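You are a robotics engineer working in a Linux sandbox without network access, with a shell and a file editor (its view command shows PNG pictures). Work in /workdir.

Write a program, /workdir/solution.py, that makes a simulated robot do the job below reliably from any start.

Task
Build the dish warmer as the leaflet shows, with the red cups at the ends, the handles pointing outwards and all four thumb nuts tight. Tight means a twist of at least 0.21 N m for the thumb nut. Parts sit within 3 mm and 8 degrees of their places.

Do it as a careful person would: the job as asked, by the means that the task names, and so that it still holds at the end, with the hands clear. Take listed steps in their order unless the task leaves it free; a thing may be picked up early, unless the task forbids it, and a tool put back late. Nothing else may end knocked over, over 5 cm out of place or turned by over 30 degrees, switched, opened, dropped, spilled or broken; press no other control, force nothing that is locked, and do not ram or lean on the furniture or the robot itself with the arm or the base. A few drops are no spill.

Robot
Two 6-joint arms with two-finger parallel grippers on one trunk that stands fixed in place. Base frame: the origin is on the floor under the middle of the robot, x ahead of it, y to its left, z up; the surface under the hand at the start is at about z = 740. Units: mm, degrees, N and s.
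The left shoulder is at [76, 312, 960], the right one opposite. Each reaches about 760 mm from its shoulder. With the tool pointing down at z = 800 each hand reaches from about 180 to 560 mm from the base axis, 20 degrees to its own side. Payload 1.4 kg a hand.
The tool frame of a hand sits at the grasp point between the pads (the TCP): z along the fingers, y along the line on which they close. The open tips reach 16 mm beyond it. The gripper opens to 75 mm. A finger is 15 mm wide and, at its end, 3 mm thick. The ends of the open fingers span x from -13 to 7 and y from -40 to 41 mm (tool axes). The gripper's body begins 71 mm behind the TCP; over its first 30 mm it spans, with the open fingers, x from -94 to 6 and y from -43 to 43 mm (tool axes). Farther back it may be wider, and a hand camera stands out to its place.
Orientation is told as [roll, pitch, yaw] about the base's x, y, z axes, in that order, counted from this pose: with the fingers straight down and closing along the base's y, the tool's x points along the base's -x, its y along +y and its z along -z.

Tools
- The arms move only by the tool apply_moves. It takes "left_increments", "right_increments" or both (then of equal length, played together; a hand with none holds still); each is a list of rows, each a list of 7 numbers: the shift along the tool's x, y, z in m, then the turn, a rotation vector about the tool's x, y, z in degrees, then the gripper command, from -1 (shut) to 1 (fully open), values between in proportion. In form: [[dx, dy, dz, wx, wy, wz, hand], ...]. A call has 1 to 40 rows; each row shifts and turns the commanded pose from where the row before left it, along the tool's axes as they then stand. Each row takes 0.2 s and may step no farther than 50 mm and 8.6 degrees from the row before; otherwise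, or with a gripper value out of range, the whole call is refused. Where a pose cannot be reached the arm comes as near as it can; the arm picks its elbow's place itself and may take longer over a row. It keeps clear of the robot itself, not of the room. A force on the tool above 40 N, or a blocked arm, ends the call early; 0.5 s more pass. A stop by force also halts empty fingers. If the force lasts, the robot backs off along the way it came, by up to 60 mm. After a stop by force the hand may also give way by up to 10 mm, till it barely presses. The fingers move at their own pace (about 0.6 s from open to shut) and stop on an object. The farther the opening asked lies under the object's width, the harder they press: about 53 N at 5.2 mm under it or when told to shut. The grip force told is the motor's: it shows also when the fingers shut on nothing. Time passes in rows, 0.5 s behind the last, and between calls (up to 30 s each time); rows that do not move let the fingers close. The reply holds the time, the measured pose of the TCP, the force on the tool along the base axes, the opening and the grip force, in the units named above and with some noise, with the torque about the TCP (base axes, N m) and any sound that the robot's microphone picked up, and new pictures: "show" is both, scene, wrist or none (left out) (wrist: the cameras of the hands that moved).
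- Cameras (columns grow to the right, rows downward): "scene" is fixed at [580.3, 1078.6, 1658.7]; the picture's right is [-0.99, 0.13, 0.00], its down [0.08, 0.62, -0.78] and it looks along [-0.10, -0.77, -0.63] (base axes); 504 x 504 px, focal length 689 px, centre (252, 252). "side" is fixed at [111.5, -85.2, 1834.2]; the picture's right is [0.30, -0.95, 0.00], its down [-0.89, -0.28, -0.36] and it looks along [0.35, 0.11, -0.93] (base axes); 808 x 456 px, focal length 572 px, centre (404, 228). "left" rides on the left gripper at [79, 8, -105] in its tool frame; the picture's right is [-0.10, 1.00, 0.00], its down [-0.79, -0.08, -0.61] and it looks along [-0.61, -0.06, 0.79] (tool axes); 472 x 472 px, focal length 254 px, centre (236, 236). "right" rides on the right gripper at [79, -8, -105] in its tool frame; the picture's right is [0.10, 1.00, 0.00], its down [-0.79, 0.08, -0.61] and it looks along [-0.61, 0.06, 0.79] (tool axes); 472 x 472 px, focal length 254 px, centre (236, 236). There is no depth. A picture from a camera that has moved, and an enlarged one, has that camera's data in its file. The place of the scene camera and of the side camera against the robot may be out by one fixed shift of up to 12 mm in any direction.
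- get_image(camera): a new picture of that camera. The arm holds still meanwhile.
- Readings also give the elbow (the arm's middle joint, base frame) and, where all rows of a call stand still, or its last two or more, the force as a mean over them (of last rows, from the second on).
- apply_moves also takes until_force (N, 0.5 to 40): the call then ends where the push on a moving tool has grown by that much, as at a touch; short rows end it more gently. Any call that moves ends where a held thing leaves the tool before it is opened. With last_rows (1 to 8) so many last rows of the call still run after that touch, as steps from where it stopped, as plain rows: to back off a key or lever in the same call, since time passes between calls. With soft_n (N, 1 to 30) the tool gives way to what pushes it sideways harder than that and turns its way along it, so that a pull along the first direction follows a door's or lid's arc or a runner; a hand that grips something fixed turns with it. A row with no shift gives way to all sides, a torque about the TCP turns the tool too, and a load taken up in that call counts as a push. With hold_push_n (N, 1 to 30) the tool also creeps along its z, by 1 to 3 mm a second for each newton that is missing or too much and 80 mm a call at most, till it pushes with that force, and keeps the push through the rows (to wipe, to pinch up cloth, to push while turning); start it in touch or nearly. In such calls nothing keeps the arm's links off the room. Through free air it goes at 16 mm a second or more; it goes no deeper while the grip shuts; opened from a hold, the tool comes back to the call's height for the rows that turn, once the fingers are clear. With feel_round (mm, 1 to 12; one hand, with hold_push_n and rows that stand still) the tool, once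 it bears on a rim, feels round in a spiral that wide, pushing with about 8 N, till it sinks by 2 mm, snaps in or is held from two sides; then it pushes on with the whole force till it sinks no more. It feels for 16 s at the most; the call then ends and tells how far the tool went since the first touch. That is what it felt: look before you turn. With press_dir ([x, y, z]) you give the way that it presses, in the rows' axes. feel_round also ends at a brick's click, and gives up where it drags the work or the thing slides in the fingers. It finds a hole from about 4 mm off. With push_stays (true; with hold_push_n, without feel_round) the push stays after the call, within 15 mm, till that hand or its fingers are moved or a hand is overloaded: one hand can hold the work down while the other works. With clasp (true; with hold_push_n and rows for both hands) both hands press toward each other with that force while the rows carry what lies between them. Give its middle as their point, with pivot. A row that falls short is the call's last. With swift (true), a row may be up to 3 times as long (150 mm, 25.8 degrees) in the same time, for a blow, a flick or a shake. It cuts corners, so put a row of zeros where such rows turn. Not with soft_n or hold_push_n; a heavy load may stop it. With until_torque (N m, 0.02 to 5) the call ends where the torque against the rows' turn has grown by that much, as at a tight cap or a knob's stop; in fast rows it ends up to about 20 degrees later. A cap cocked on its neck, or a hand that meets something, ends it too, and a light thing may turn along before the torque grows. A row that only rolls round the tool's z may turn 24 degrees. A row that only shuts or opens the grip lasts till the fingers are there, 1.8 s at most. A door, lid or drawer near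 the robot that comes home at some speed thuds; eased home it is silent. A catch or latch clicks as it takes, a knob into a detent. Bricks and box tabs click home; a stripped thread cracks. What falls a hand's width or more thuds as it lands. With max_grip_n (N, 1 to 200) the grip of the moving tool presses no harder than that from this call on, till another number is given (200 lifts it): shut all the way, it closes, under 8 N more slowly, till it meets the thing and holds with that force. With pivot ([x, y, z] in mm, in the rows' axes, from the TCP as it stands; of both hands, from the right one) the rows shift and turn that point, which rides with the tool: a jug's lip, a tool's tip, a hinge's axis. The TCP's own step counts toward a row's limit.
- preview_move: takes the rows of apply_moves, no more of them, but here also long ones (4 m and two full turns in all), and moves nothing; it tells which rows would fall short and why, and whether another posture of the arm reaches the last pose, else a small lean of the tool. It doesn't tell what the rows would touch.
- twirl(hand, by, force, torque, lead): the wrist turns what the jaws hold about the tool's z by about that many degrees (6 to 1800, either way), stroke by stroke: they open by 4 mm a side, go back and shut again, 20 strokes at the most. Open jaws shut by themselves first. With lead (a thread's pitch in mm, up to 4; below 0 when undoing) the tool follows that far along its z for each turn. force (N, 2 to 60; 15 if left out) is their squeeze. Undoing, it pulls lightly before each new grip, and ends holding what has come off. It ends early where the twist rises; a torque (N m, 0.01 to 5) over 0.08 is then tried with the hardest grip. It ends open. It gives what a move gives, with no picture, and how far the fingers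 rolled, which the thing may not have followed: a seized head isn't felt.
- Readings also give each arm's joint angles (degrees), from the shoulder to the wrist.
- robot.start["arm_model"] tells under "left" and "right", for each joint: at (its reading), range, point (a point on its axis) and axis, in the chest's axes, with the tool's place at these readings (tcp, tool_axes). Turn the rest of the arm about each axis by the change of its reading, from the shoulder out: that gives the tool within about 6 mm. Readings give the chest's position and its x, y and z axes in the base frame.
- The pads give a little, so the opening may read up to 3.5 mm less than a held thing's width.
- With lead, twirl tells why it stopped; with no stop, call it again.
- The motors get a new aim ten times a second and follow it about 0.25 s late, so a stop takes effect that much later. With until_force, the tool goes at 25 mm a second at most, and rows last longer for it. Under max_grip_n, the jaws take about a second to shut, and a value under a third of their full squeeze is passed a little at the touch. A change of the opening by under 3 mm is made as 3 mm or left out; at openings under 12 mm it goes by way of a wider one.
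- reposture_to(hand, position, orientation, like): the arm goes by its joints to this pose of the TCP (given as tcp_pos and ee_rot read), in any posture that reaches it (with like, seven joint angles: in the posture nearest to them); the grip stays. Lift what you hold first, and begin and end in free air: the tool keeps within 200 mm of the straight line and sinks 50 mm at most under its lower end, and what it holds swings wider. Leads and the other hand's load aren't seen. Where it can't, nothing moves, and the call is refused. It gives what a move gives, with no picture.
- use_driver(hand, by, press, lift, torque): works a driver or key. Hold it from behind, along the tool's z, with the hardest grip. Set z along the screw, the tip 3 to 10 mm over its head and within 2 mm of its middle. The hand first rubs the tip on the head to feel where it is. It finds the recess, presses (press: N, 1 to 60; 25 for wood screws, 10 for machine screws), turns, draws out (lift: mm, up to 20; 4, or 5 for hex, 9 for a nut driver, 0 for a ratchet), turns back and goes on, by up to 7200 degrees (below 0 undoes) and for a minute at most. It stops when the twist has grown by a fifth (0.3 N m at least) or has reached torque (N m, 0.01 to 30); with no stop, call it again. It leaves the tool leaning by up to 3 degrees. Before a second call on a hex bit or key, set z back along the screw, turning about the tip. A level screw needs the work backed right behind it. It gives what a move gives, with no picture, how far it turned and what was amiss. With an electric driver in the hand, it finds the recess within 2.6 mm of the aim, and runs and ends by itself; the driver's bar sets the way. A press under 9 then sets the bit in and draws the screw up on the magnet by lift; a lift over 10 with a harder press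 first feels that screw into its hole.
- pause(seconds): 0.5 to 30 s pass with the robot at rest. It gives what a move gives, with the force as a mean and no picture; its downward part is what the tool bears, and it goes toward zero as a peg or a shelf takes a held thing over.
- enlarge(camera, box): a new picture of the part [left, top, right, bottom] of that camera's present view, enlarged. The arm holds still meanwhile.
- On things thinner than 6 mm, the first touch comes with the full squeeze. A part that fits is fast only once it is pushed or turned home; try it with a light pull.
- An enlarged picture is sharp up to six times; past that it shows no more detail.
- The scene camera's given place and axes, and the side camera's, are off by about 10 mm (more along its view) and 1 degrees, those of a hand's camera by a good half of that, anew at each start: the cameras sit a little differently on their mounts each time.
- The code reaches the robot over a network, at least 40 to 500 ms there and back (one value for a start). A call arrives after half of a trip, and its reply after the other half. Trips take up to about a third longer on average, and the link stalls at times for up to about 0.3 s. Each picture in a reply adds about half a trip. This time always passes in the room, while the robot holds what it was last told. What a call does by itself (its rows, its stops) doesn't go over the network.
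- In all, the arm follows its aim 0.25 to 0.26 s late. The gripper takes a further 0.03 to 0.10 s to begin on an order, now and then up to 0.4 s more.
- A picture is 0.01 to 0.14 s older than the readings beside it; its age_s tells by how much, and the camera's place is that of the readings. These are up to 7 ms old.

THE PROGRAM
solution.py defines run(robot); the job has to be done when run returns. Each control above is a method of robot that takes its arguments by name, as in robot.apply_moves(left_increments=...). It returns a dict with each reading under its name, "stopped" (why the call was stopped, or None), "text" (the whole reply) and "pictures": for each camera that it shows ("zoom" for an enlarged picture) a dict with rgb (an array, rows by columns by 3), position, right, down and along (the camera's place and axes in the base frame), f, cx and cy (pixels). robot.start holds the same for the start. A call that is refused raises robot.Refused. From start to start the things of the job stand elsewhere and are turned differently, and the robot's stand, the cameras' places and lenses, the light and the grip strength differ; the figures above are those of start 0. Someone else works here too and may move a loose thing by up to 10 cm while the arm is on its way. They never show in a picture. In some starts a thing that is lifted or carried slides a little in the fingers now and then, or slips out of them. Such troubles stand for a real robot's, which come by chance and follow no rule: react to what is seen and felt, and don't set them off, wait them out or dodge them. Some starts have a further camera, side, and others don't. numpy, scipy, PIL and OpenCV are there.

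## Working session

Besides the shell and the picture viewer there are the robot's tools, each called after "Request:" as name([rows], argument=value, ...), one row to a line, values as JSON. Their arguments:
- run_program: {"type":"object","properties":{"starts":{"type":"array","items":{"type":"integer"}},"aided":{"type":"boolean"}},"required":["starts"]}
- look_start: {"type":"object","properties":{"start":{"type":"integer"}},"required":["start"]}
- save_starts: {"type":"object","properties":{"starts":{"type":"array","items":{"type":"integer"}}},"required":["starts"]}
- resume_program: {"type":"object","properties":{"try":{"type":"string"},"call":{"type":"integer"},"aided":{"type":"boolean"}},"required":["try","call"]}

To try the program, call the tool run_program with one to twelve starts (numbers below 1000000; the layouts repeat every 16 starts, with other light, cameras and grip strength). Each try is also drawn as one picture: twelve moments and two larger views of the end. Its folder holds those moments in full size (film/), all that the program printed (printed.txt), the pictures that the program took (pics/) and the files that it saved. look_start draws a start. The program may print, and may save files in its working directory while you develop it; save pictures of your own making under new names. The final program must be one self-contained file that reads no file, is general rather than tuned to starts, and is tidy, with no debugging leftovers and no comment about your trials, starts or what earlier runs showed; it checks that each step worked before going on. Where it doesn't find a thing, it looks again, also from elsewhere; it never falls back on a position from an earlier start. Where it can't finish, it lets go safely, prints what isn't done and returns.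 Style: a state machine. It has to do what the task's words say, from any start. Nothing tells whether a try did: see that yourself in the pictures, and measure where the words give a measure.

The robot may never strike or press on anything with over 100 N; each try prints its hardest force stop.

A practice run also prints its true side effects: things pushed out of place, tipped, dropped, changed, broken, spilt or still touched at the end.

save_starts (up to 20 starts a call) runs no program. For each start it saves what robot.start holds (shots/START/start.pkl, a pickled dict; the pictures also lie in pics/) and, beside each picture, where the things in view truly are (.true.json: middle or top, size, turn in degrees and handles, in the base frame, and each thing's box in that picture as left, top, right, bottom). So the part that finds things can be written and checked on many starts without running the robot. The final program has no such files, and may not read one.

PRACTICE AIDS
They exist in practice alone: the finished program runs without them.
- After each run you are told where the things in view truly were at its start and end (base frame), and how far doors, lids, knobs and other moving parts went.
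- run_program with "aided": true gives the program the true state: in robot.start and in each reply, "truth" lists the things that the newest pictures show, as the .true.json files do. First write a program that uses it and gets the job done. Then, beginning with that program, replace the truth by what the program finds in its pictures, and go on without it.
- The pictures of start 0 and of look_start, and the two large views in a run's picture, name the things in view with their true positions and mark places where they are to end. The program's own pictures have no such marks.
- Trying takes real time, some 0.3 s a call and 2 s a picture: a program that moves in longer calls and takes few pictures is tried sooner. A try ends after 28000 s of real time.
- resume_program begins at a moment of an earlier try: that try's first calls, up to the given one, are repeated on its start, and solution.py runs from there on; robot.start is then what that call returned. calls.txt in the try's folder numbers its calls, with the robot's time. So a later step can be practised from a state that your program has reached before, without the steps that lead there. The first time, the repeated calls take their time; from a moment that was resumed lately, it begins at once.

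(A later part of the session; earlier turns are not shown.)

```bash
cd /workdir; for r in runs/038_*; do echo "#### $r"; grep -nE "SETBACK|CRASH|haul|grid risk|!!|relay" $r/log.txt | cut -c1-170; done
```

```text
#### runs/038_start80
74:  haul base 2 0.15 [350.   0. 740.] -90.00 height 8.00
414:  plan snuffer right 0.46 relay [ 557. -453.  752.] lean 0/15 put [477.   5. 763.]
434:  plan snuffer right 0.47 relay [478.   2. 752.] lean 45/26 put [ 478. -145.  763.]
717:SETBACK the base is not where it was
771:  grid risk inf
772:  haul grid 2 0.55 [572.48   5.43 746.  ] 90.58 height 8.00
800:  grid risk 0.32
1001:    !! apply_moves stopped in row 6 (left hand): the torque grew by the amount asked; the commanded pose is now the measured one | left joints allow a turn about the
1006:    !! apply_moves stopped in row 4 (left hand): the torque grew by the amount asked; the commanded pose is now the measured one | left joints allow a turn about the
1011:    !! apply_moves stopped in row 23 (left hand): the torque grew by the amount asked; the commanded pose is now the measured one | left joints allow a turn about th
1033:    !! apply_moves stopped in row 6 (left hand): the torque grew by the amount asked; the commanded pose is now the measured one | left joints allow a turn about the
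1038:    !! apply_moves stopped in row 5 (left hand): the torque grew by the amount asked; the commanded pose is now the measured one | left joints allow a turn about the
1081:    !! apply_moves stopped in row 22 (left hand): the torque grew by the amount asked; the commanded pose is now the measured one | left joints allow a turn about th
1164:SETBACK the thumb nut does not sit right
1226:    !! apply_moves stopped in row 24 (left hand): the torque grew by the amount asked; the commanded pose is now the measured one | left joints allow a turn about th
1342:    !! apply_moves stopped in row 4 (right hand): the torque grew by the amount asked; the commanded pose is now the measured one | right joints allow a turn about t
1352:    !! apply_moves stopped in row 6 (right hand): the torque grew by the amount asked; the commanded pose is now the measured one | right joints allow a turn about t
1357:    !! apply_moves stopped in row 6 (right hand): the torque grew by the amount asked; the commanded pose is now the measured one | right joints allow a turn about t
1367:    !! apply_moves stopped in row 5 (right hand): the torque grew by the amount asked; the commanded pose is now the measured one | right joints allow a turn about t
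1377:    !! apply_moves stopped in row 6 (right hand): the torque grew by the amount asked; the commanded pose is now the measured one | right joints allow a turn about t
1382:    !! apply_moves stopped in row 24 (right hand): the torque grew by the amount asked; the commanded pose is now the measured one | right joints allow a turn about 
1387:    !! apply_moves stopped in row 6 (right hand): the torque grew by the amount asked; the commanded pose is now the measured one | right joints allow a turn about t
1392:    !! apply_moves stopped in row 6 (right hand): the torque grew by the amount asked; the commanded pose is now the measured one | right joints allow a turn about t
1397:    !! apply_moves stopped in row 13 (right hand): the torque grew by the amount asked; the commanded pose is now the measured one | right joints allow a turn about 
1402:    !! apply_moves stopped in row 6 (right hand): the torque grew by the amount asked; the commanded pose is now the measured one | right joints allow a turn about t
1412:    !! apply_moves stopped in row 6 (right hand): the torque grew by the amount asked; the commanded pose is now the measured one | right joints allow a turn about t
1441:SETBACK the thumb nut does not get tight
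1457:    !! apply_moves stopped in row 6 (right hand): the torque grew by the amount asked; the commanded pose is now the measured one | right joints allow a turn about t
1484:    !! apply_moves stopped in row 4 (right hand): the torque grew by the amount asked; the commanded pose is now the measured one | right joints allow a turn about t
1566:    !! apply_moves stopped in row 19 (right hand): the torque grew by the amount asked; the commanded pose is now the measured one | right joints allow a turn about 
1606:    !! apply_moves stopped in row 7 (right hand): the torque grew by the amount asked; the commanded pose is now the measured one | right joints allow a turn about t
#### runs/038_start81
82:  plan blue cup left 0.01 relay [395. 163. 750.] lean 0/0 put [390. 255. 764.]
100:  haul base 2 0.22 [350.   0. 740.] -90.00 height 40.00
610:SETBACK the base is not where it was
665:  grid risk inf
666:  haul grid 2 0.58 [520. -40. 746.] 90.00 height 8.00
696:  grid risk 0.28
768:SETBACK the grid does not sit right
807:SETBACK no grid is in sight
845:SETBACK no grid is in sight
883:SETBACK no grid is in sight
921:SETBACK no grid is in sight
959:SETBACK no grid is in sight
997:SETBACK no grid is in sight
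1035:SETBACK no grid is in sight
1073:SETBACK no grid is in sight
#### runs/038_start87
82:  plan blue cup left 0.01 relay [376. 103. 750.] lean 8/8 put [331. 315. 764.]
100:  haul base 2 0.23 [340.   0. 740.] -90.00 height 40.00
166:    !! apply_moves stopped in row 9 (left hand): the held thing left the tool; the commanded pose is now the measured one | left joints allow a turn about the tool's 
167:SETBACK the blue cup has slipped out of the hand
701:  grid risk inf
702:  haul grid 2 0.79 [ 571.14 -143.98  746.  ] 90.03 height 8.00
729:  grid risk 0.48
846:  plan handle right 0.86 relay [ 611. -538.  754.] lean 37/45 put [448. -29. 759.]
909:    !! apply_moves stopped in row 8 (right hand): the held thing left the tool; the commanded pose is now the measured one | right joints allow a turn about the tool'
910:SETBACK the thumb nut has slipped out of the hand
988:    !! apply_moves stopped in row 24 (left hand): the torque grew by the amount asked; the commanded pose is now the measured one | left joints allow a turn about the
1008:    !! apply_moves stopped in row 7 (left hand): the torque grew by the amount asked; the commanded pose is now the measured one | left joints allow a turn about the
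1253:SETBACK the thumb nut does not go into its seat
1270:SETBACK the fingers have missed the thumb nut
1283:SETBACK the thumb nut cannot be reached
1384:    !! apply_moves stopped in row 10 (right hand): the torque grew by the amount asked; the commanded pose is now the measured one | right joints allow a turn about 
#### runs/038_start88
74:  plan red cup left 0.01 relay [403. 110. 750.] lean 0/0 put [480. 375. 764.]
92:  haul base 2 0.21 [350. -10. 740.] -90.00 height 40.00
434:SETBACK the snuffer is not where it was
465:SETBACK an arm has fallen short of its way
686:  grid risk inf
687:  haul grid 1 0.19 [ 520. -190.  746.] 90.00 height 3.00
703:  grid risk 0.42
779:SETBACK the grid does not sit right
818:SETBACK no grid is in sight
856:SETBACK no grid is in sight
894:SETBACK no grid is in sight
932:SETBACK no grid is in sight
970:SETBACK no grid is in sight
1008:SETBACK no grid is in sight
1046:SETBACK no grid is in sight
1059:  grid risk 0.24
1178:SETBACK the base is not where it was
1309:    !! apply_moves stopped in row 20 (left hand): the torque grew by the amount asked; the commanded pose is now the measured one | left joints allow a turn about th
1328:    !! apply_moves stopped in row 19 (left hand): the torque grew by the amount asked; the commanded pose is now the measured one | left joints allow a turn about th
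1376:    !! apply_moves stopped in row 5 (left hand): the torque grew by the amount asked; the commanded pose is now the measured one | left joints allow a turn about the
1453:SETBACK the base is not where it was
1472:SETBACK the fingers have missed the thumb nut
1522:    !! apply_moves stopped in row 20 (left hand): the torque grew by the amount asked; the commanded pose is now the measured one | left joints allow a turn about th
1568:    !! apply_moves stopped in row 14 (left hand): the torque grew by the amount asked; the commanded pose is now the measured one | left joints allow a turn about th
1625:SETBACK the thumb nut does not sit right
1649:    !! apply_moves stopped in row 24 (right hand): the torque grew by the amount asked; the commanded pose is now the measured one | right joints allow a turn about 
1659:    !! apply_moves stopped in row 4 (right hand): the torque grew by the amount asked; the commanded pose is now the measured one | right joints allow a turn about t
1689:    !! apply_moves stopped in row 24 (right hand): the torque grew by the amount asked; the commanded pose is now the measured one | right joints allow a turn about 
1818:    !! apply_moves stopped in row 12 (right hand): the held thing left the tool; the commanded pose is now the measured one | right joints allow a turn about the too
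#### runs/038_start89
82:  haul base 2 0.22 [340.   0. 740.] -90.00 height 40.00
397:  plan snuffer right 0.65 relay [ 627. -499.  752.] lean 15/15 put [477. -10. 763.]
414:  plan snuffer right 0.43 relay [477. -13. 752.] lean 45/25 put [ 480. -172.  761.]
620:SETBACK the fingers do not get down round the pillar
676:  grid risk inf
677:  haul grid 2 0.60 [579.5 -31.4 746. ] 90.82 height 8.00
704:  grid risk 0.35
977:    !! apply_moves stopped in row 18 (left hand): the torque grew by the amount asked; the commanded pose is now the measured one | left joints allow a turn about the
1077:SETBACK the thumb nut does not sit right
1100:SETBACK an arm has not got where it was sent
1203:    !! apply_moves stopped in row 24 (left hand): the torque grew by the amount asked; the commanded pose is now the measured one | left joints allow a turn about th
1255:    !! apply_moves stopped in row 24 (right hand): the torque grew by the amount asked; the commanded pose is now the measured one | right joints allow a turn about 
1280:    !! apply_moves stopped in row 6 (right hand): the torque grew by the amount asked; the commanded pose is now the measured one | right joints allow a turn about t
1312:    !! apply_moves stopped in row 4 (right hand): the torque grew by the amount asked; the commanded pose is now the measured one | right joints allow a turn about t
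1344:    !! apply_moves stopped in row 6 (right hand): the torque grew by the amount asked; the commanded pose is now the measured one | right joints allow a turn about t
1376:    !! apply_moves stopped in row 6 (right hand): the torque grew by the amount asked; the commanded pose is now the measured one | right joints allow a turn about t
1473:    !! apply_moves stopped in row 19 (right hand): the torque grew by the amount asked; the commanded pose is now the measured one | right joints allow a turn about 
1513:    !! apply_moves stopped in row 8 (right hand): the torque grew by the amount asked; the commanded pose is now the measured one | right joints allow a turn about t
1514:SETBACK an arm has fallen short of its way
1525:    !! apply_moves stopped in row 4 (right hand): the torque grew by the amount asked; the commanded pose is now the measured one | right joints allow a turn about t
#### runs/038_start92
82:  haul base 2 0.15 [340.  40. 740.] 90.00 height 8.00
390:    !! apply_moves stopped in row 8 (left hand): the force on the tool passed its limit at 40 N (the readings are from after the stop); the commanded pose is now the 
391:SETBACK stopped in row 8 (left hand): the force on the tool passed its limit at 40 N (the readings are from after the stop); the commanded pose is now the measured on
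395:  plan tea light left 0.93 relay [720. 389. 748.] lean 45/45 put [478. 143. 761.]
400:SETBACK an arm has not got where it was sent
402:    !! apply_moves stopped in row 2 (left hand): the force on the tool passed its limit at 40 N (the readings are from after the stop); the commanded pose is now the 
403:SETBACK stopped in row 2 (left hand): the force on the tool passed its limit at 40 N (the readings are from after the stop); the commanded pose is now the measured on
407:  plan tea light left 1.13 relay [720. 389. 748.] lean 45/45 put [480.  68. 761.]
412:SETBACK an arm has not got where it was sent
416:  plan tea light left 1.34 relay [720. 389. 748.] lean 45/45 put [478. 202. 761.]
421:    !! apply_moves stopped in row 8 (left hand): the force on the tool passed its limit at 40 N (the readings are from after the stop); the commanded pose is now the 
422:SETBACK stopped in row 8 (left hand): the force on the tool passed its limit at 40 N (the readings are from after the stop); the commanded pose is now the measured on
435:SETBACK the tea light cannot be reached
446:  plan tea light left 1.39 relay [721. 389. 748.] lean 45/45 put [478. 218. 761.]
450:    !! apply_moves stopped in row 8 (left hand): the force on the tool passed its limit at 40 N (the readings are from after the stop); the commanded pose is now the 
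451:SETBACK stopped in row 8 (left hand): the force on the tool passed its limit at 40 N (the readings are from after the stop); the commanded pose is now the measured on
455:  plan tea light left 1.60 relay [721. 389. 748.] lean 45/45 put [478.  -7. 761.]
459:    !! apply_moves stopped in row 7 (left hand): the force on the tool passed its limit at 40 N (the readings are from after the stop); the commanded pose is now the 
460:SETBACK stopped in row 7 (left hand): the force on the tool passed its limit at 40 N (the readings are from after the stop); the commanded pose is now the measured on
464:  plan tea light left 1.86 relay [721. 389. 748.] lean 45/45 put [328. 308. 761.]
715:    !! apply_moves stopped in row 9 (left hand): the force on the tool passed its limit at 42 N (the readings are from after the stop); the commanded pose is now the 
716:SETBACK stopped in row 9 (left hand): the force on the tool passed its limit at 42 N (the readings are from after the stop); the commanded pose is now the measured on
799:  grid risk inf
800:  haul grid 2 0.59 [570.76  55.02 746.  ] 90.55 height 8.00
827:  grid risk 0.35
883:  plan handle right 0.51 relay [ 559. -248.  753.] lean 15/15 put [ 345. -423.  762.]
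975:SETBACK the handle does not sit right
1012:SETBACK no handle is in sight
1050:SETBACK no handle is in sight
1088:SETBACK no handle is in sight
1126:SETBACK no handle is in sight
1193:    !! apply_moves stopped in row 24 (right hand): the torque grew by the amount asked; the commanded pose is now the measured one | right joints allow a turn about 
1198:    !! apply_moves stopped in row 24 (right hand): the torque grew by the amount asked; the commanded pose is now the measured one | right joints allow a turn about 
1203:    !! apply_moves stopped in row 23 (right hand): the torque grew by the amount asked; the commanded pose is now the measured one | right joints allow a turn about 
1208:    !! apply_moves stopped in row 24 (right hand): the torque grew by the amount asked; the commanded pose is now the measured one | right joints allow a turn about 
1235:    !! apply_moves stopped in row 5 (right hand): the torque grew by the amount asked; the commanded pose is now the measured one | right joints allow a turn about t
1262:    !! apply_moves stopped in row 4 (right hand): the torque grew by the amount asked; the commanded pose is now the measured one | right joints allow a turn about t
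1289:    !! apply_moves stopped in row 4 (right hand): the torque grew by the amount asked; the commanded pose is now the measured one | right joints allow a turn about t
1326:    !! apply_moves stopped in row 10 (right hand): the torque grew by the amount asked; the commanded pose is now the measured one | right joints allow a turn about 
1403:    !! apply_moves stopped in row 6 (right hand): the torque grew by the amount asked; the commanded pose is now the measured one | right joints allow a turn about t
1408:    !! apply_moves stopped in row 6 (right hand): the torque grew by the amount asked; the commanded pose is now the measured one | right joints allow a turn about t
1413:    !! apply_moves stopped in row 6 (right hand): the torque grew by the amount asked; the commanded pose is now the measured one | right joints allow a turn about t
1418:    !! apply_moves stopped in row 23 (right hand): the torque grew by the amount asked; the commanded pose is now the measured one | right joints allow a turn about 
1423:    !! apply_moves stopped in row 6 (right hand): the torque grew by the amount asked; the commanded pose is now the measured one | right joints allow a turn about t
1428:    !! apply_moves stopped in row 6 (right hand): the torque grew by the amount asked; the commanded pose is now the measured one | right joints allow a turn about t
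1433:    !! apply_moves stopped in row 6 (right hand): the torque grew by the amount asked; the commanded pose is now the measured one | right joints allow a turn about t
1438:    !! apply_moves stopped in row 6 (right hand): the torque grew by the amount asked; the commanded pose is now the measured one | right joints allow a turn about t
1448:    !! apply_moves stopped in row 6 (right hand): the torque grew by the amount asked; the commanded pose is now the measured one | right joints allow a turn about t
1453:    !! apply_moves stopped in row 17 (right hand): the torque grew by the amount asked; the commanded pose is now the measured one | right joints allow a turn about 
1458:    !! apply_moves stopped in row 6 (right hand): the torque grew by the amount asked; the commanded pose is now the measured one | right joints allow a turn about t
1475:SETBACK the thumb nut does not get tight
1486:    !! apply_moves stopped in row 5 (right hand): the torque grew by the amount asked; the commanded pose is now the measured one | right joints allow a turn about t
1518:    !! apply_moves stopped in row 21 (right hand): the torque grew by the amount asked; the commanded pose is now the measured one | right joints allow a turn about 
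1549:SETBACK the base is not where it was
1644:    !! apply_moves stopped in row 17 (left hand): the torque grew by the amount asked; the commanded pose is now the measured one | left joints allow a turn about th
1649:    !! apply_moves stopped in row 10 (left hand): the torque grew by the amount asked; the commanded pose is now the measured one | left joints allow a turn about th
1654:    !! apply_moves stopped in row 24 (left hand): the torque grew by the amount asked; the commanded pose is now the measured one | left joints allow a turn about th
1664:    !! apply_moves stopped in row 10 (left hand): the torque grew by the amount asked; the commanded pose is now the measured one | left joints allow a turn about th
1669:    !! apply_moves stopped in row 24 (left hand): the torque grew by the amount asked; the commanded pose is now the measured one | left joints allow a turn about th
1694:    !! apply_moves stopped in row 17 (left hand): the torque grew by the amount asked; the commanded pose is now the measured one | left joints allow a turn about th
1723:SETBACK the fingers do not get down round the thumb nut
1779:    !! apply_moves stopped in row 6 (left hand): the torque grew by the amount asked; the commanded pose is now the measured one | left joints allow a turn about the
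1784:    !! apply_moves stopped in row 24 (left hand): the torque grew by the amount asked; the commanded pose is now the measured one | left joints allow a turn about th
1794:    !! apply_moves stopped in row 6 (left hand): the torque grew by the amount asked; the commanded pose is now the measured one | left joints allow a turn about the
1799:    !! apply_moves stopped in row 24 (left hand): the torque grew by the amount asked; the commanded pose is now the measured one | left joints allow a turn about th
1814:    !! apply_moves stopped in row 24 (left hand): the torque grew by the amount asked; the commanded pose is now the measured one | left joints allow a turn about th
1841:    !! apply_moves stopped in row 5 (left hand): the torque grew by the amount asked; the commanded pose is now the measured one | left joints allow a turn about the
1868:    !! apply_moves stopped in row 20 (left hand): the torque grew by the amount asked; the commanded pose is now the measured one | left joints allow a turn about th
1895:    !! apply_moves stopped in row 4 (left hand): the torque grew by the amount asked; the commanded pose is now the measured one | left joints allow a turn about the
1927:    !! apply_moves stopped in row 17 (left hand): the torque grew by the amount asked; the commanded pose is now the measured one | left joints allow a turn about th
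```

```bash
cd /workdir; sed -n 696,790p runs/038_start81/log.txt | cut -c1-200
```

```text
  grid risk 0.28
    right 11 free miss [ 0.92  1.01  1.94 -0.12 -0.51 -0.06] lead [-0.42 -0.59  0.84  0.69 -0.72 -1.04] F [4.5, -1.2, 2.6] w 31.60
    left 5 free miss [-1.28 -2.17 -3.91 -0.05  0.46 -0.4 ] lead [-0.45  0.62 -0.85  0.69 -0.6   0.67] F [-7.5, 2.4, -1.0] w 35.40
    right 10 free miss [-1.82  1.08 -1.13 -0.04  0.38 -0.07] lead [ 0.08  1.09 -1.15 -1.01  0.87  0.56] F [-6.8, -2.1, -0.4] w 35.40
    track grid sup 0.92 seen 0.45 [-0.67  1.13 -1.63  0.06 -0.54  0.17] #190
    track grid sup 0.83 seen 0.46 [-0.81 -1.9  -2.51 -0.03 -1.02 -0.25] #191
    left 5 free miss [-0.14 -0.09  0.32  0.18 -0.13 -0.49] lead [-0.33  1.38  0.55 -0.64  0.75  0.36] F [1.9, -1.2, 1.6] w 35.40
    right 5 free miss [-0.72  1.64  0.91 -0.14  0.18  0.41] lead [-0.49  1.21  0.99 -1.24 -0.05 -0.62] F [0.7, 0.9, 2.1] w 35.40
    left 2 touch miss [-0.88 -0.91  0.97 -0.14  0.25 -0.27] lead [-0.3   1.3   0.89 -1.15 -0.6  -0.96] F [0.2, -0.8, 2.0] w 35.40
    right 2 touch miss [-0.32  2.09  1.61 -0.04 -0.02  0.03] lead [-0.51  1.38  0.85 -1.06 -0.1   0.58] F [1.6, 1.5, 2.5] w 35.40
    gripped [21.8, 21.8] 22
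    left 14 touch miss [-1.14 -0.87 -1.96  0.1   0.35 -0.2 ] lead [ 0.04 -1.64  0.47 -0.75  0.92 -0.78] F [6.4, -1.8, -0.9] w 21.80
    right 14 touch miss [-1.29  2.37 -1.38  0.37  0.45  0.29] lead [ 0.05 -1.67  0.56 -0.75  1.42  0.78] F [7.3, 3.1, -1.2] w 21.80
== FIT call 422 t 712.10 cpu 49.26
    track grid sup 0.92 seen 0.38 [ 0.29 -0.18 -0.36  0.08 -0.51  0.03] #192
    in hand [   0.87 -145.05   16.17] [-0.25 -0.   -0.97]
    track base sup 0.75 seen 0.27 [ 3.94  1.62 -0.21  0.42 -1.2   0.28] #193
    offset [ 0.67 -4.19 55.72] tilt 0.31
    track grid sup 0.79 seen 0.37 [ 1.28 -1.28 -1.25 -0.23 -1.09 -0.2 ] #194
    in hand [  1.49 145.3   16.15] [-0.24 -0.01 -0.97]
    track base sup 0.76 seen 0.27 [ 2.98 -1.01 -0.21 -0.35  0.56 -0.17] #195
    offset [ 0.06 -5.76 56.48] tilt 0.92
    lowest 1.00
    left 2 free miss [-3.2   1.77 -2.02  0.26  0.73  0.07] lead [-0.17  0.62  0.18 -1.11  0.97  0.82] F [-0.9, -0.4, 1.0] w 21.80
    right 2 free miss [-2.84 -0.16 -1.52 -0.06  0.69  0.14] lead [-0.31  0.58 -1.43 -1.11  0.28 -0.79] F [-5.9, -2.2, -3.4] w 21.80
    track grid sup 0.91 seen 0.35 [ 0.22  0.04  0.09 -0.04  0.03  0.07] #196
    in hand [   0.73 -145.03   16.15] [-0.25 -0.   -0.97]
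    track base sup 0.67 seen 0.14 [ 2.15  1.58 -1.61  0.08 -0.24  0.1 ] #197
    offset [-0.97 -4.79 41.63] tilt 0.86
    track grid sup 0.79 seen 0.36 [ 0.28 -0.08  1.02  0.46 -0.88 -0.12] #198
    in hand [  1.16 145.22  15.7 ] [-0.23 -0.01 -0.97]
    track base sup 0.65 seen 0.14 [ 1.7  -1.08  0.67 -0.16 -0.13 -0.08] #199
    offset [-0.55 -4.22 40.67] tilt 0.39
    left 1 free miss [-2.54  1.15 -0.66  0.3   0.65  0.36] lead [-0.25  0.6  -0.35 -1.46  0.81  1.17] F [-1.8, 1.0, -0.2] w 21.80
    right 1 free miss [-1.42  0.4  -1.83 -0.07 -0.03  0.13] lead [-0.46  0.79 -1.78  1.15  0.77 -0.88] F [-6.9, -3.1, -3.2] w 21.80
    track grid sup 0.92 seen 0.35 [ 0.14  0.01  0.29 -0.12  0.03  0.05] #200
    in hand [   0.61 -145.03   16.05] [-0.25 -0.   -0.97]
    track base sup 0.75 seen 0.13 [ 0.87  0.26 -1.44  0.19 -0.14 -0.  ] #201
    offset [-1.23 -3.23 40.63] tilt 0.76
    track grid sup 0.81 seen 0.35 [ 0.02  0.03  1.02  0.45 -0.49  0.06] #202
    in hand [  0.98 145.22  15.32] [-0.22 -0.01 -0.98]
    track base sup 0.68 seen 0.13 [ 0.06 -1.16  0.38 -0.03  0.08 -0.33] #203
    offset [-1.25 -0.91 38.54] tilt 0.64
    left 1 free miss [-3.14  0.17 -0.69  0.06  0.7   0.26] lead [-0.09 -0.36  0.45 -1.36  0.18  1.2 ] F [2.0, -0.8, -0.2] w 21.80
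    right 1 free miss [-1.53  1.62 -2.    0.25 -0.01  0.29] lead [-0.51  0.8  -1.83  1.35 -0.66 -0.02] F [-7.4, -3.2, -3.6] w 21.80
    track grid sup 0.91 seen 0.35 [ 0.14  0.02  0.18 -0.09  0.03  0.04] #204
    in hand [   0.52 -145.02   15.99] [-0.25 -0.   -0.97]
    track base sup 0.77 seen 0.12 [-0.23 -1.2  -0.53  0.    0.   -0.07] #205
    offset [-1.21 -3.23 40.04] tilt 0.76
    track grid sup 0.80 seen 0.35 [-0.2   0.01  0.71  0.32 -0.42  0.09] #206
    in hand [  0.95 145.21  15.09] [-0.21 -0.01 -0.98]
    track base sup 0.70 seen 0.13 [-1.39  0.57  0.64  0.13  0.18 -0.04] #207
    offset [-1.4  -0.38 38.32] tilt 0.60
    left 8 touch miss [-0.52 -0.05 -0.57 -0.   -0.05 -0.12] lead [ 0.17  0.79  0.31 -0.57  0.84  0.74] F [0.9, -0.8, 1.5] w 21.80
    right 8 touch miss [ 1.06  0.04 -0.42 -0.33 -0.3  -0.14] lead [-0.37  0.61  0.63 -0.64  0.39  0.6 ] F [-0.9, 0.8, 0.8] w 21.80
    track grid sup 0.92 seen 0.35 [-0.22 -0.02  0.55 -0.23  0.24 -0.08] #208
    in hand [   0.49 -145.02   15.84] [-0.25  0.   -0.97]
    track base sup 0.71 seen 0.14 [-0.72 -0.22 -0.6   0.03  0.07 -0.17] #209
    offset [-0.06 -0.17 26.3 ] tilt 0.15
    track grid sup 0.79 seen 0.35 [-0.4  -0.02  0.83  0.32 -0.66  0.11] #210
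    in hand [  0.96 145.18  14.84] [-0.2  -0.02 -0.98]
    track base sup 0.71 seen 0.15 [ 0.56 -0.69  0.21  0.08 -0.06 -0.26] #211
    offset [-0.43  1.29 26.14] tilt 1.05
    left 3 touch miss [-0.19  0.01 18.44 -0.08 -0.08  0.17] lead [ 0.02  3.15  2.44 -4.99  0.85 -0.65] F [-1.0, 0.4, 17.6] w 21.80
    right 3 touch miss [ 1.4   1.79 16.49  0.25 -0.72  0.38] lead [-0.45  2.79  2.06 -3.51 -0.98 -0.61] F [0.8, 0.9, 14.7] w 21.80
    down [-0.07 -0.   19.43] [-1.73  1.66 17.51]
    left 5 free miss [ 0.34  0.35  0.08 -0.17 -0.22  0.15] lead [ 0.11 -0.86 -1.35  1.01  0.04  0.05] F [0.5, -0.3, -3.6] w 31.60
    right 5 free miss [-0.14 -0.31  0.01  0.1  -0.2   0.02] lead [ 0.03 -0.97 -1.42  1.    0.    0.05] F [-0.6, -0.2, -3.8] w 31.60
== CHECK call 440 t 727.30 cpu 50.71
    track base sup 0.75 seen 0.32 [-1.65 -0.31  0.88 -0.12  0.72  0.06] #212
    track grid sup 0.91 seen 0.48 [ 1.45  0.89 19.52  0.04 -0.65  0.24] #213
  checked grid True [ 1.89  0.97 18.89  0.15 -0.9   0.3 ]
SETBACK the grid does not sit right
== RECOVER call 441 t 727.30 cpu 50.88
== CHOOSE call 443 t 729.10 cpu 50.89
== SEARCH call 443 t 729.10 cpu 50.89
    right 8 free miss [ 1.11 -0.11  0.62  0.11 -0.35 -0.16] lead [-0.15 -0.97 -0.9   0.76 -0.6  -0.87] F [-0.7, 1.0, -4.7] w 31.60
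    left 15 free miss [ 0.67 -0.32 -0.88  0.24 -0.4  -0.17] lead [-0.35  1.22 -1.06  1.11 -1.1  -0.71] F [-6.0, -1.7, 0.1] w 0.00
  in seat 0.57 False [-2.76  0.05 15.86  0.24  2.89  0.48]
  searched grid []
    left 6 free miss [-1.3  -0.48 -0.85  0.34 -0.12 -0.27] lead [-0.45 -0.97  0.5  -0.7  -1.2   0.68] F [3.9, -0.5, 0.3] w 0.00
  in seat 0.49 False [-1.1  -0.87  9.76  0.47  2.53  0.24]
  searched grid []
    left 27 free miss [-2.62  1.78 -6.57  0.49  1.02  0.55] lead [ 0.16 -0.67 -1.09  1.    0.47  1.39] F [0.5, 1.6, -4.4] w 0.00
  in seat 0.58 False [ 0.29 -0.24 14.35  2.37 -1.66  0.67]
  searched grid []
    left 8 free miss [ 0.14 -1.01 -0.07 -0.12 -0.08 -0.26] lead [ 0.19  1.04 -1.13  0.92  0.87  0.58] F [-4.0, 6.2, -4.0] w 0.00
  in seat 0.50 False [-2.93 -2.49  8.83  0.45  1.84 -0.09]
  searched grid []
== SURVEY call 452 t 760.50 cpu 67.41
    left 25 free miss [ 2.38 -1.23 -0.47 -0.11 -0.12 -0.21] lead [-0.64 -1.23  0.88  0.1  -0.72 -0.61] F [5.5, 2.7, 2.1] w 0.00
    right 6 free miss [-0.62  0.1  -0.45 -0.13  0.29 -0.02] lead [ 0.16  0.71 -0.97 -1.06  0.77  0.74] F [-5.3, -1.7, -3.5] w 0.00
    right 5 free miss [-1.24 -0.19 -0.66 -0.04 -0.1  -0.37] lead [-0.14  1.33 -1.73  1.12 -0.93 -1.07] F [-6.8, 3.5, -5.0] w 0.00
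    right 4 free miss [ 0.66 -0.24  1.22 -0.3  -0.22 -0.16] lead [ 0.15 -1.02  0.98  0.63  0.61  0.54] F [5.9, -2.0, 2.6] w 0.00
    right 3 free miss [ 0.91 -0.2   0.71  0.15 -0.16  0.04] lead [-0.18 -1.11  1.03 -0.9  -0.66 -0.7 ] F [5.2, -1.7, 3.3] w 0.00
```

```bash
cd /workdir; sed -n 703,800p runs/038_start88/log.txt | cut -c1-200 | grep -v "miss"; sed -n 1047,1062p runs/038_start88/log.txt | cut -c1-200
```

```text
  grid risk 0.42
    track grid sup 0.89 seen 0.49 [ 3.52  1.06 -2.23 -0.12 -1.    0.18] #185
    track grid sup 0.90 seen 0.31 [-0.43  0.03 -1.75 -0.14 -0.95 -0.13] #186
    gripped [21.4, 21.6] 22
== FIT call 417 t 860.60 cpu 51.23
    track grid sup 0.86 seen 0.45 [ 2.51  1.   -3.62  0.18 -0.73  0.07] #187
    in hand [ -33.53 -144.98   31.99] [-0.38 -0.   -0.92]
    track base sup 0.81 seen 0.45 [ 4.29  2.84 -0.89  0.09  0.53 -0.02] #188
    offset [-0.24 -5.49 54.33] tilt 0.14
    track grid sup 0.80 seen 0.29 [ 1.04 -0.87 -1.3  -0.33 -0.84 -0.43] #189
    in hand [ 38.5  145.05   0.6 ] [-0.38  0.   -0.93]
    track base sup 0.81 seen 0.14 [ 3.39  0.2   0.85 -0.04 -0.15 -0.29] #190
    offset [-1.11 -5.95 55.07] tilt 0.60
    lowest 1.00
    track grid sup 0.86 seen 0.41 [ 1.53  0.08 -0.73  0.05 -0.35  0.11] #191
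    in hand [ -34.03 -144.94   32.49] [-0.38 -0.   -0.93]
    track base sup 0.80 seen 0.33 [0.18 0.83 0.16 0.25 0.03 0.03] #192
    offset [ 1.03 -2.83 39.76] tilt 0.49
    track grid sup 0.78 seen 0.28 [ 0.52  0.13 -0.34 -0.06 -0.08 -0.11] #193
    in hand [ 38.31 145.12   0.81] [-0.38  0.   -0.93]
    track base sup 0.87 seen 0.17 [ 0.56 -1.27 -1.55 -0.34  0.05 -0.32] #194
    offset [ 0.62 -5.56 41.38] tilt 1.15
    track grid sup 0.85 seen 0.41 [ 0.88  0.03 -0.47 -0.   -0.18  0.04] #195
    in hand [ -34.22 -144.94   32.71] [-0.38 -0.   -0.93]
    track base sup 0.81 seen 0.31 [ 0.06 -0.12  0.21  0.11  0.08 -0.04] #196
    offset [-0.56 -1.62 38.71] tilt 0.05
    track grid sup 0.79 seen 0.28 [ 0.8   0.18 -0.6   0.05 -0.16 -0.05] #197
    in hand [ 38.11 145.18   1.04] [-0.38  0.   -0.92]
    track base sup 0.80 seen 0.18 [-0.39  0.34 -0.58  0.24  0.94 -0.23] #198
    offset [-1.69 -3.66 39.64] tilt 0.57
    track grid sup 0.85 seen 0.41 [ 0.69  0.01 -0.41  0.05 -0.12  0.04] #199
    in hand [ -34.33 -144.93   32.86] [-0.38 -0.   -0.93]
    track base sup 0.81 seen 0.31 [-0.43  0.21 -0.18  0.1   0.21 -0.09] #200
    offset [-0.66 -1.4  38.79] tilt 0.05
    track grid sup 0.81 seen 0.29 [ 1.72  0.34 -1.8  -0.22 -0.84 -0.34] #201
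    in hand [ 37.83 145.29   1.6 ] [-0.38  0.   -0.93]
    track base sup 0.85 seen 0.17 [ 1.11 -0.42  0.1   0.05  0.45 -0.22] #202
    offset [-1.75 -3.56 39.99] tilt 0.22
    track grid sup 0.84 seen 0.41 [ 0.62  0.05 -0.81  0.19  0.24  0.14] #203
    in hand [ -34.29 -144.91   33.12] [-0.38 -0.   -0.92]
    track base sup 0.83 seen 0.29 [-1.36 -0.07 -0.19  0.08  0.16 -0.08] #204
    offset [-0.07  1.78 26.01] tilt 0.07
    track grid sup 0.79 seen 0.28 [ 0.06 -0.01 -0.45 -0.14 -0.36 -0.13] #205
    in hand [ 37.9  145.28   1.7 ] [-0.37  0.   -0.93]
    track base sup 0.85 seen 0.16 [-0.91  0.68  0.29 -0.01 -0.05 -0.01] #206
    offset [-1.26 -0.14 26.49] tilt 0.13
    down [ 0.52  3.25 18.17] [-1.08  1.21 19.6 ]
== CHECK call 435 t 882.40 cpu 52.15
    track base sup 0.65 seen 0.30 [ 7.53 -6.58  2.8   0.23 -0.44  0.38] #207
    track grid sup 0.87 seen 0.56 [-3.2   7.03 16.77 -0.07 -1.84 -0.27] #208
  checked grid True [-1.89  7.17 15.55  0.01 -2.24 -0.18]
SETBACK the grid does not sit right
== RECOVER call 436 t 882.40 cpu 52.31
== CHOOSE call 438 t 885.30 cpu 52.32
== SEARCH call 438 t 885.30 cpu 52.32
  in seat 0.46 True [0. 0. 0. 0. 0. 0.]
  searched grid []
  in seat 0.49 False [-2.78  4.09  5.4   6.77  1.62  1.97]
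  searched grid []
  in seat 0.42 True [-1.93 -2.14  2.27 -3.7  -0.36  0.15]
  searched grid []
  in seat 0.44 False [-3.59 -5.09  2.72 -0.3  -3.28 -0.28]
  searched grid []
== SURVEY call 447 t 921.30 cpu 69.15
== RECOVER call 870 t 1785.80 cpu 269.30
== CHOOSE call 872 t 1791.40 cpu 269.31
== SEARCH call 872 t 1791.40 cpu 269.31
    left 6 free miss [ 0.47  0.31  1.4   0.45 -0.34  0.2 ] lead [-0.34 -0.63  0.75  0.84  0.64  1.1 ] F [3.6, 1.6, 0.5] w 0.00
    right 22 free miss [ 0.52  1.5  -0.07 -0.08  0.17  0.08] lead [ 0.14 -1.07  1.12 -0.91 -0.82 -0.84] F [3.5, 4.2, 2.2] w 0.00
  in seat 0.44 True [0. 0. 0. 0. 0. 0.]
  searched grid []
    right 11 free miss [-0.58  1.34  0.54  0.18  0.26  0.5 ] lead [ 0.14  1.21 -0.92  0.75  1.14  1.26] F [-1.9, -10.1, -2.7] w 0.00
  in seat 0.47 False [-2.52  0.4   7.06  1.32 -5.32  0.76]
  searched grid [(np.float64(0.72), array([351.,  -6., 835.]), 0)]
== CHOOSE call 877 t 1807.90 cpu 277.58
== LIFT_GRID call 877 t 1807.90 cpu 277.58
  grid risk 0.24
    right 14 free miss [ 0.23  0.36  0.99  0.04 -0.28 -0.29] lead [-0.18 -0.8   0.79 -0.81 -0.7  -1.03] F [4.9, -1.2, 2.3] w 0.00
    left 8 free miss [ 0.87  0.12 -1.42  0.13  0.06 -0.31] lead [ 0.32  0.55  0.7  -0.5   0.93 -1.21] F [0.6, -0.2, 3.2] w 36.00
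    right 8 free miss [-1.38  1.    1.23 -0.3   0.28  0.41] lead [-0.09  0.76  1.16 -1.5   0.79  0.91] F [0.3, 0.5, 2.0] w 36.00
```

```bash
cd /workdir; sed -n 935,990p runs/038_start92/log.txt | cut -c1-200 ; sed -n 1126,1160p runs/038_start92/log.txt | cut -c1-200 | grep -v miss; cat runs/036_*/log.txt runs/038_*/log.txt | grep -E "^    (down|lowest)|^  checked" | awk '/lowest/{l=$2} /down/{d=$0} /checked/{if(d!="")print l, d, $2,$3,$4; d=""}' | tr -d '[]' | awk '{print $0}' | cut -c1-100 | awk '{z=$5; if(z-$1>3) print}'
```

```text
    track base sup 0.82 seen 0.15 [-1.03  1.58 -0.28  0.37  0.01  0.13] #247
    track handle sup 0.85 seen 0.80 [-0.73  0.04  0.42 -8.65  0.85  0.1 ] #248
  checked handle True [-0.71  0.04  0.24 -8.35  0.98  0.12]
== CHOOSE call 553 t 1058.70 cpu 66.29
== CHOOSE call 553 t 1058.70 cpu 66.29
  plan handle right 0.10 direct [ 557. -154.  753.] lean 15/15 put [ 344. -148.  845.]
== PICK call 553 t 1058.70 cpu 66.40
    right 24 free miss [-0.12 -1.61  1.82  0.27 -0.12  0.  ] lead [ 0.02  1.69  0.29 -0.62 -0.57  0.99] F [-0.7, -0.6, 2.7] w 30.80
    track handle sup 0.85 seen 0.99 [-1.76 -1.92 -2.26 -1.89 -0.71 -0.28] #249
    right 5 free miss [ 1.36  0.09  2.7   0.09 -0.34 -0.08] lead [ 0.03  1.54  0.8  -0.78  0.88  0.74] F [0.4, 0.0, 3.1] w 30.80
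    right 3 touch miss [ 1.89  1.    3.72  0.2  -0.53  0.04] lead [-0.04  1.7   0.72 -0.65  0.09 -0.02] F [0.8, 0.4, 2.7] w 30.80
    right 2 touch miss [ 1.33  1.25  2.71  0.19 -0.33  0.14] lead [-0.07  1.52  0.85 -0.8   0.13  0.04] F [1.6, -0.4, 2.4] w 30.80
    gripped [15.1] 15.50
    right 6 free miss [-0.09  0.45 -1.29 -0.    0.09  0.  ] lead [ 0.19 -2.16 -1.06  0.75  0.    0.75] F [0.1, 0.4, -4.2] w 15.10
    track handle sup 0.85 seen 0.77 [-0.56  1.1   1.06  0.06 -0.47  0.03] #250
    in hand [ 3.19 44.51 16.58] [-0.26  0.   -0.97]
== FIT call 561 t 1076.30 cpu 66.54
    right 10 free miss [ 0.79 -2.51 -3.32 -0.38  0.51 -0.4 ] lead [ 0.64  0.23  0.78 -0.78  0.78  0.83] F [1.6, -0.8, 1.0] w 15.10
    track handle sup 0.87 seen 0.77 [-0.06 -0.08  0.13 -0.03 -0.15 -0.17] #251
    in hand [ 3.21 44.48 16.54] [-0.26  0.   -0.97]
    track base sup 0.70 seen 0.11 [-1.   -2.45 -2.01 -0.21 -0.38 -0.06] #252
    offset [-0.24 -1.63 46.35] tilt 0.74
    lowest 2
    right 3 free miss [-0.91 -0.72 -1.13  0.14  0.16  0.34] lead [ 0.15  1.02  0.32 -0.49 -0.56 -0.38] F [0.2, 1.3, 3.0] w 15.10
    track handle sup 0.89 seen 0.77 [-0.11 -0.13  0.18 -0.1  -0.02  0.03] #253
    in hand [ 3.22 44.43 16.48] [-0.26  0.   -0.97]
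    track base sup 0.81 seen 0.10 [-3.18  0.03 -0.53 -0.11  0.98  0.28] #254
    offset [-0.96  0.86 30.73] tilt 0.63
    right 8 touch miss [-0.21  0.36  0.58  0.09  0.07  0.1 ] lead [-0.01  1.01  0.78 -0.91 -0.74  0.86] F [-0.8, -0.1, 2.5] w 15.10
    track handle sup 0.89 seen 0.76 [-0.12 -0.1   0.18 -0.01  0.   -0.01] #255
    in hand [ 3.24 44.4  16.42] [-0.26  0.   -0.97]
    track base sup 0.85 seen 0.11 [-0.13 -1.03  1.7  -0.05 -0.14 -0.07] #256
    offset [ 0.84  0.19 14.16] tilt 0.22
    right 2 touch miss [ 0.44  0.08  6.63 -0.03 -0.24  0.06] lead [-0.05  1.79  1.35 -2.04  0.74  0.05] F [0.9, -0.4, 8.8] w 15.10
    down [ 0.05 -0.42  8.61]
    right 4 free miss [-0.59 -0.17 -0.67  0.1   0.01  0.02] lead [ 0.02 -1.06 -1.4   0.94  0.1   0.03] F [0.0, 0.2, -2.9] w 25.10
== CHECK call 571 t 1093.50 cpu 66.85
    track base sup 0.79 seen 0.12 [ 0.87 -0.3   1.96  0.06 -0.14 -0.18] #257
    track handle sup 0.86 seen 0.92 [ 0.99  0.74  4.56  9.32 -5.93  0.35] #258
  checked handle True [ 0.97  0.74  4.44  8.95 -5.92  0.35]
SETBACK the handle does not sit right
== RECOVER call 572 t 1093.50 cpu 66.94
== CHOOSE call 574 t 1096.10 cpu 66.94
== SEARCH call 574 t 1096.10 cpu 66.95
    right 18 free miss [ 0.35  1.82 -0.05  0.04  0.26  0.07] lead [-0.54 -0.9   1.04  0.66 -0.81 -1.07] F [4.3, 2.8, 2.4] w 0.00
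  in seat 0.46 True [0. 0. 0. 0. 0. 0.]
  searched handle []
    right 6 free miss [-1.56  0.29 -1.3  -0.12 -0.04  0.18] lead [-0.41  1.36 -1.77  1.16 -0.99  0.77] F [-7.1, -0.8, -0.2] w 0.00
  in seat 0.62 False [-1.01  0.34  4.64  9.5  -4.27  0.4 ]
  searched handle []
    right 9 free miss [-1.14  1.61  1.25  0.55  0.05  0.11] lead [ 0.07 -1.33 -1.03  0.82  1.15  0.8 ] F [-0.1, -1.3, -3.5] w 0.00
  in seat 0.70 False [-0.36 -0.61  4.86  9.44 -4.4   0.35]
  searched handle []
    right 37 free miss [ 0.68  0.3  -0.57 -0.19  0.21  0.06] lead [-0.48 -1.25  0.85 -0.67 -1.05  0.44] F [3.4, -2.7, -0.5] w 0.00
  in seat 0.70 False [-0.32  0.01  5.31  9.5  -4.39  0.36]
  searched handle []
SETBACK no handle is in sight
== RECOVER call 819 t 1533.50 cpu 122.84
== CHOOSE call 821 t 1537.40 cpu 122.85
== SEARCH call 821 t 1537.40 cpu 122.85
  in seat 0.43 True [0. 0. 0. 0. 0. 0.]
  searched handle []
  in seat 0.61 False [ 0.82 -2.02  4.64  8.88 -5.15  0.79]
  searched handle []
  in seat 0.64 True [ 1.63 -2.51  1.76  7.99 -4.47  0.28]
  searched handle [(np.float64(0.64), array([ 345., -109.,  828.]), 9)]
== CHOOSE call 828 t 1560.20 cpu 127.56
== CHOOSE call 828 t 1560.20 cpu 127.56
  plan thumb nut right 0.04 direct [ 442. -216.  755.] lean 0/0 put [ 298. -107.  857.]
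== PICK call 828 t 1560.20 cpu 128.11
    track thumb nut sup 0.77 seen 1.00 [-2.25 -0.02  0.05  0.84  0.32 -0.01] #406
    gripped [26.5] 27.60
    track thumb nut sup 0.74 seen 0.79 [ 2.4  -1.34 -0.34  0.26  0.34  0.02] #407
    in hand [-1.27  0.01 14.12] [-0.01  0.01 -1.  ]
== FIT call 835 t 1573.20 cpu 128.54
    track thumb nut sup 0.72 seen 0.80 [-0.1   0.04  0.06  0.29  0.18 -0.02] #408
    in hand [-1.25  0.   14.13] [-0.01  0.01 -1.  ]
    track base sup 0.71 seen 0.17 [-2.89  1.06 -0.54 -0.15  0.45  0.  ] #409
    offset [-2.46 -1.32 35.27] tilt 1.19
    lowest 6
    track thumb nut sup 0.73 seen 0.79 [ 0.19 -0.03 -0.31  0.13 -0.19  0.  ] #410
2     down  0.46 -0.03  6.   pillar True 
1.00     down -2.23 -1.36 19.55 -0.4  -1.59 19.14 grid True 
2     down 1.15 0.15 7.35 handle True 
2     down  7.4  -2.23 69.05 pillar True 
2     down -6.14 -6.87 34.68 pillar True 
1.00     down  1.34  0.69 16.07 -1.5  -0.22  5.53 grid True 
2     down  0.04 -0.38  5.17 handle True 
2     down  1.01 -0.98  6.74 pillar True 
2     down -1.49 -0.    7.69 handle True 
2     down -1.27 -0.89  5.47 handle True 
2     down 0.03 0.2  9.76 pillar True 
1.00     down -0.07 -0.   19.43 -1.73  1.66 17.51 grid True 
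1.00     down  1.25  0.75 18.6  -1.75  0.43 21.02 grid True 
2     down  0.63 -0.66  8.77 handle True -0.65
1.00     down  0.52  3.25 18.17 -1.08  1.21 19.6  grid True -1.89
2     down -0.62  0.13  6.74 handle True 
2     down -0.33  0.04  6.15 pillar True 
2     down  0.07 -1.42  5.2  pillar True -0.72
2     down -0.35  0.18  6.65 handle True 
2     down  0.05 -0.42  8.61 handle True 
```

```bash
cd /workdir; sed -n 1,123p dev/src/25_parts.py
```

```text
# ---------------------------------------------------------------- the parts

ORIGIN = np.zeros(3)
UP, UNDER, OUT, IN = (0, 1), (0, -1), (1, 0), (-1, 0)
PLATE, ROD_TOP = 14.4, 105.0
RODS = np.array([[x, y, 0.0] for x in (-145, 145) for y in (45, -45)])
RINGS = np.array([[x, 12, 0.0] for x in (-90, -30, 30, 90)])
PEG = np.array([0, -44, 0.0])


def base_shape():
    """The origin lies on the table under the plate's middle, and x runs along the plate."""
    shape = Shape(3.0, 0.25)
    shape.solid(corners((-165, -65, 0), (165, 65, PLATE)))
    for s in (-1, 1):
        shape.line((-162, 65 * s, PLATE), (162, 65 * s, PLATE), Z, s * Y, bevel=3.0)
        shape.line((165 * s, -62, PLATE), (165 * s, 62, PLATE), Z, s * X, bevel=3.0)
    for ring, (radius, wall) in itertools.product(RINGS, ((24.2, IN), (27.7, OUT))):
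        shape.circle(ring + (PLATE + 4) * Z, radius, UP, wall, shading=1)
        shape.circle(ring + PLATE * Z, radius, UNDER, wall, shading=1, weight=0.6)
    for rod in RODS:
        shape.flank(rod + (PLATE + 2) * Z, 3.95, ROD_TOP - 3, 3.95, weight=0.7)
        shape.circle(rod + ROD_TOP * Z, 3.0, UP, (1, 1), weight=0.5)
        shape.drum(rod, 4.1, PLATE, ROD_TOP)
    shape.flank(PEG + PLATE * Z, 3.95, PLATE + 13, 3.95)
    shape.drum(PEG, 4.1, PLATE, PLATE + 14)
    return shape


def round_shape(radius, height, holes=(0.0, 0.0)):
    """A drum about its middle, with holes in its top and bottom."""
    shape = Shape(2.0)
    shape.grazing = min(shape.grazing, 2 / height)
    for hole, z, face in zip(holes, (height / 2, -height / 2), (UP, UNDER)):
        shape.circle(z * Z, radius, face, OUT)
        if hole:
            shape.circle(z * Z, hole, face, face)
    shape.flank(-height / 2 * Z, radius, height / 2, radius)
    shape.drum(ORIGIN, radius, -height / 2, height / 2)
    return shape


def nut_shape():
    """A fluted disc on a boss; the origin lies at half its height."""
    shape = Shape(1.5)
    shape.circle(7 * Z, 13.3, UP, OUT)
    shape.circle(7 * Z, 4.1, UP, UP, weight=2)
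    shape.circle(-2.1 * Z, 13.3, UNDER, OUT, weight=0.7)
    shape.circle(-7 * Z, 7.9, UNDER, OUT)
    shape.circle(-7 * Z, 4.1, UNDER, UNDER)
    shape.flank(-1 * Z, 13.8, 6, 13.8, weight=0.5)
    shape.drum(ORIGIN, 13.8, -2.1, 7)
    shape.drum(ORIGIN, 7.9, -7, -2.1)
    return shape


def snuffer_shape():
    """The origin lies where the straight foot goes over into the cone."""
    shape = Shape(1.5)
    shape.circle(-12 * Z, 12.0, UNDER, OUT)
    shape.circle(-12 * Z, 4.5, UNDER, UNDER)
    profile = [(-12, 12.0), (0, 12.0), (18, 4.0), (23, 5.5)]
    for (low, radius), (high, top_radius) in zip(profile, profile[1:]):
        shape.flank(low * Z, radius, high, top_radius)
    shape.circle(23 * Z, 5.5, (0.4, 1), (1, -0.3))
    shape.drum(ORIGIN, 12.0, -12, 0)
    shape.drum(ORIGIN, 12.0, 0, 25, 4.0)
    return shape


def grid_shape():
    """Its ends count for more than its long bars, which look the same all along."""
    shape = Shape(1.5)
    for rod, s in itertools.product(RODS, (-1, 1)):
        shape.circle(rod + 6 * s * Z, 4.75, (0, s), (0, s))
    shape.pitch = 3.0
    for x in (-145, 145):
        shape.bar((x - 11, -60, -6), (x + 11, 60, 6), 0.0)
    shape.pitch = 12.0
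    for y in (-56, -19, 19, 56):
        shape.bar((-134, y - 4, -6), (134, y + 4, 6), 0.6, along=[0])
    return shape


def handle_shape():
    """The origin lies in the middle of the bar with the holes, and x points to the grip."""
    shape = Shape(3.0)
    shape.bar((-11, -60, -5), (11, 60, 5), 0.0)
    shape.bar((36.5, -40, -5), (52, 40, 11), 3.0)
    for s in (-1, 1):
        shape.bar((11, 32 * s - 5, -5), (36.5, 32 * s + 5, 5), 0.6, along=[0])
        shape.circle(45 * s * Y + 5 * Z, 4.75, UP, UP)
        shape.circle(45 * s * Y - 5 * Z, 4.75, UNDER, UNDER)
    return shape


def board_shape(length, pegs):
    """One of the boards that the parts are laid out on; the origin lies in its top."""
    shape = Shape(5.0)
    shape.solid(corners((-95, -length / 2, -8), (95, length / 2, 0)))
    for s in (-1, 1):
        shape.line((95 * s, -length / 2, 0), (95 * s, length / 2, 0), Z, s * X, shading=1)
        shape.line((-95, s * length / 2, 0), (95, s * length / 2, 0), Z, s * Y, shading=1)
    for peg in np.array(pegs, float):
        shape.flank(peg, 3.5, 10, 3.5, weight=2)
        shape.drum(peg, 4.5, 0, 12)
    return shape


def finger_outline(opening):
    """The dark outline of both fingers as the hand's camera sees it, in the tool's frame."""
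    shape = Shape(1.5)
    back = [(6.2, 3.1, 13.4), (6.2, 7.5, -11.6), (6.3, 11.6, -21.6), (6.3, 18.0, -36.5)]
    face = [(-9.0, 0.1, 11.4), (-22.0, 0.4, -2.8), (-30.0, 1.0, -11.8)]
    tip = [(7.3, 0.6, 14.1), (7.3, 2.5, 14.1)]
    for s in (-1, 1):
        for line, outside, count in ((back, s * Y, 1), (face, -s * Y, 1), (tip, Z, 6)):
            points = (np.array(line) + opening / 2 * Y) * [1, s, 1]
            for start, end in zip(points, points[1:]):
                shape.line(start, end, outside, (X - Z + outside) / 3, shading=1, weight=count)
    return shape
```

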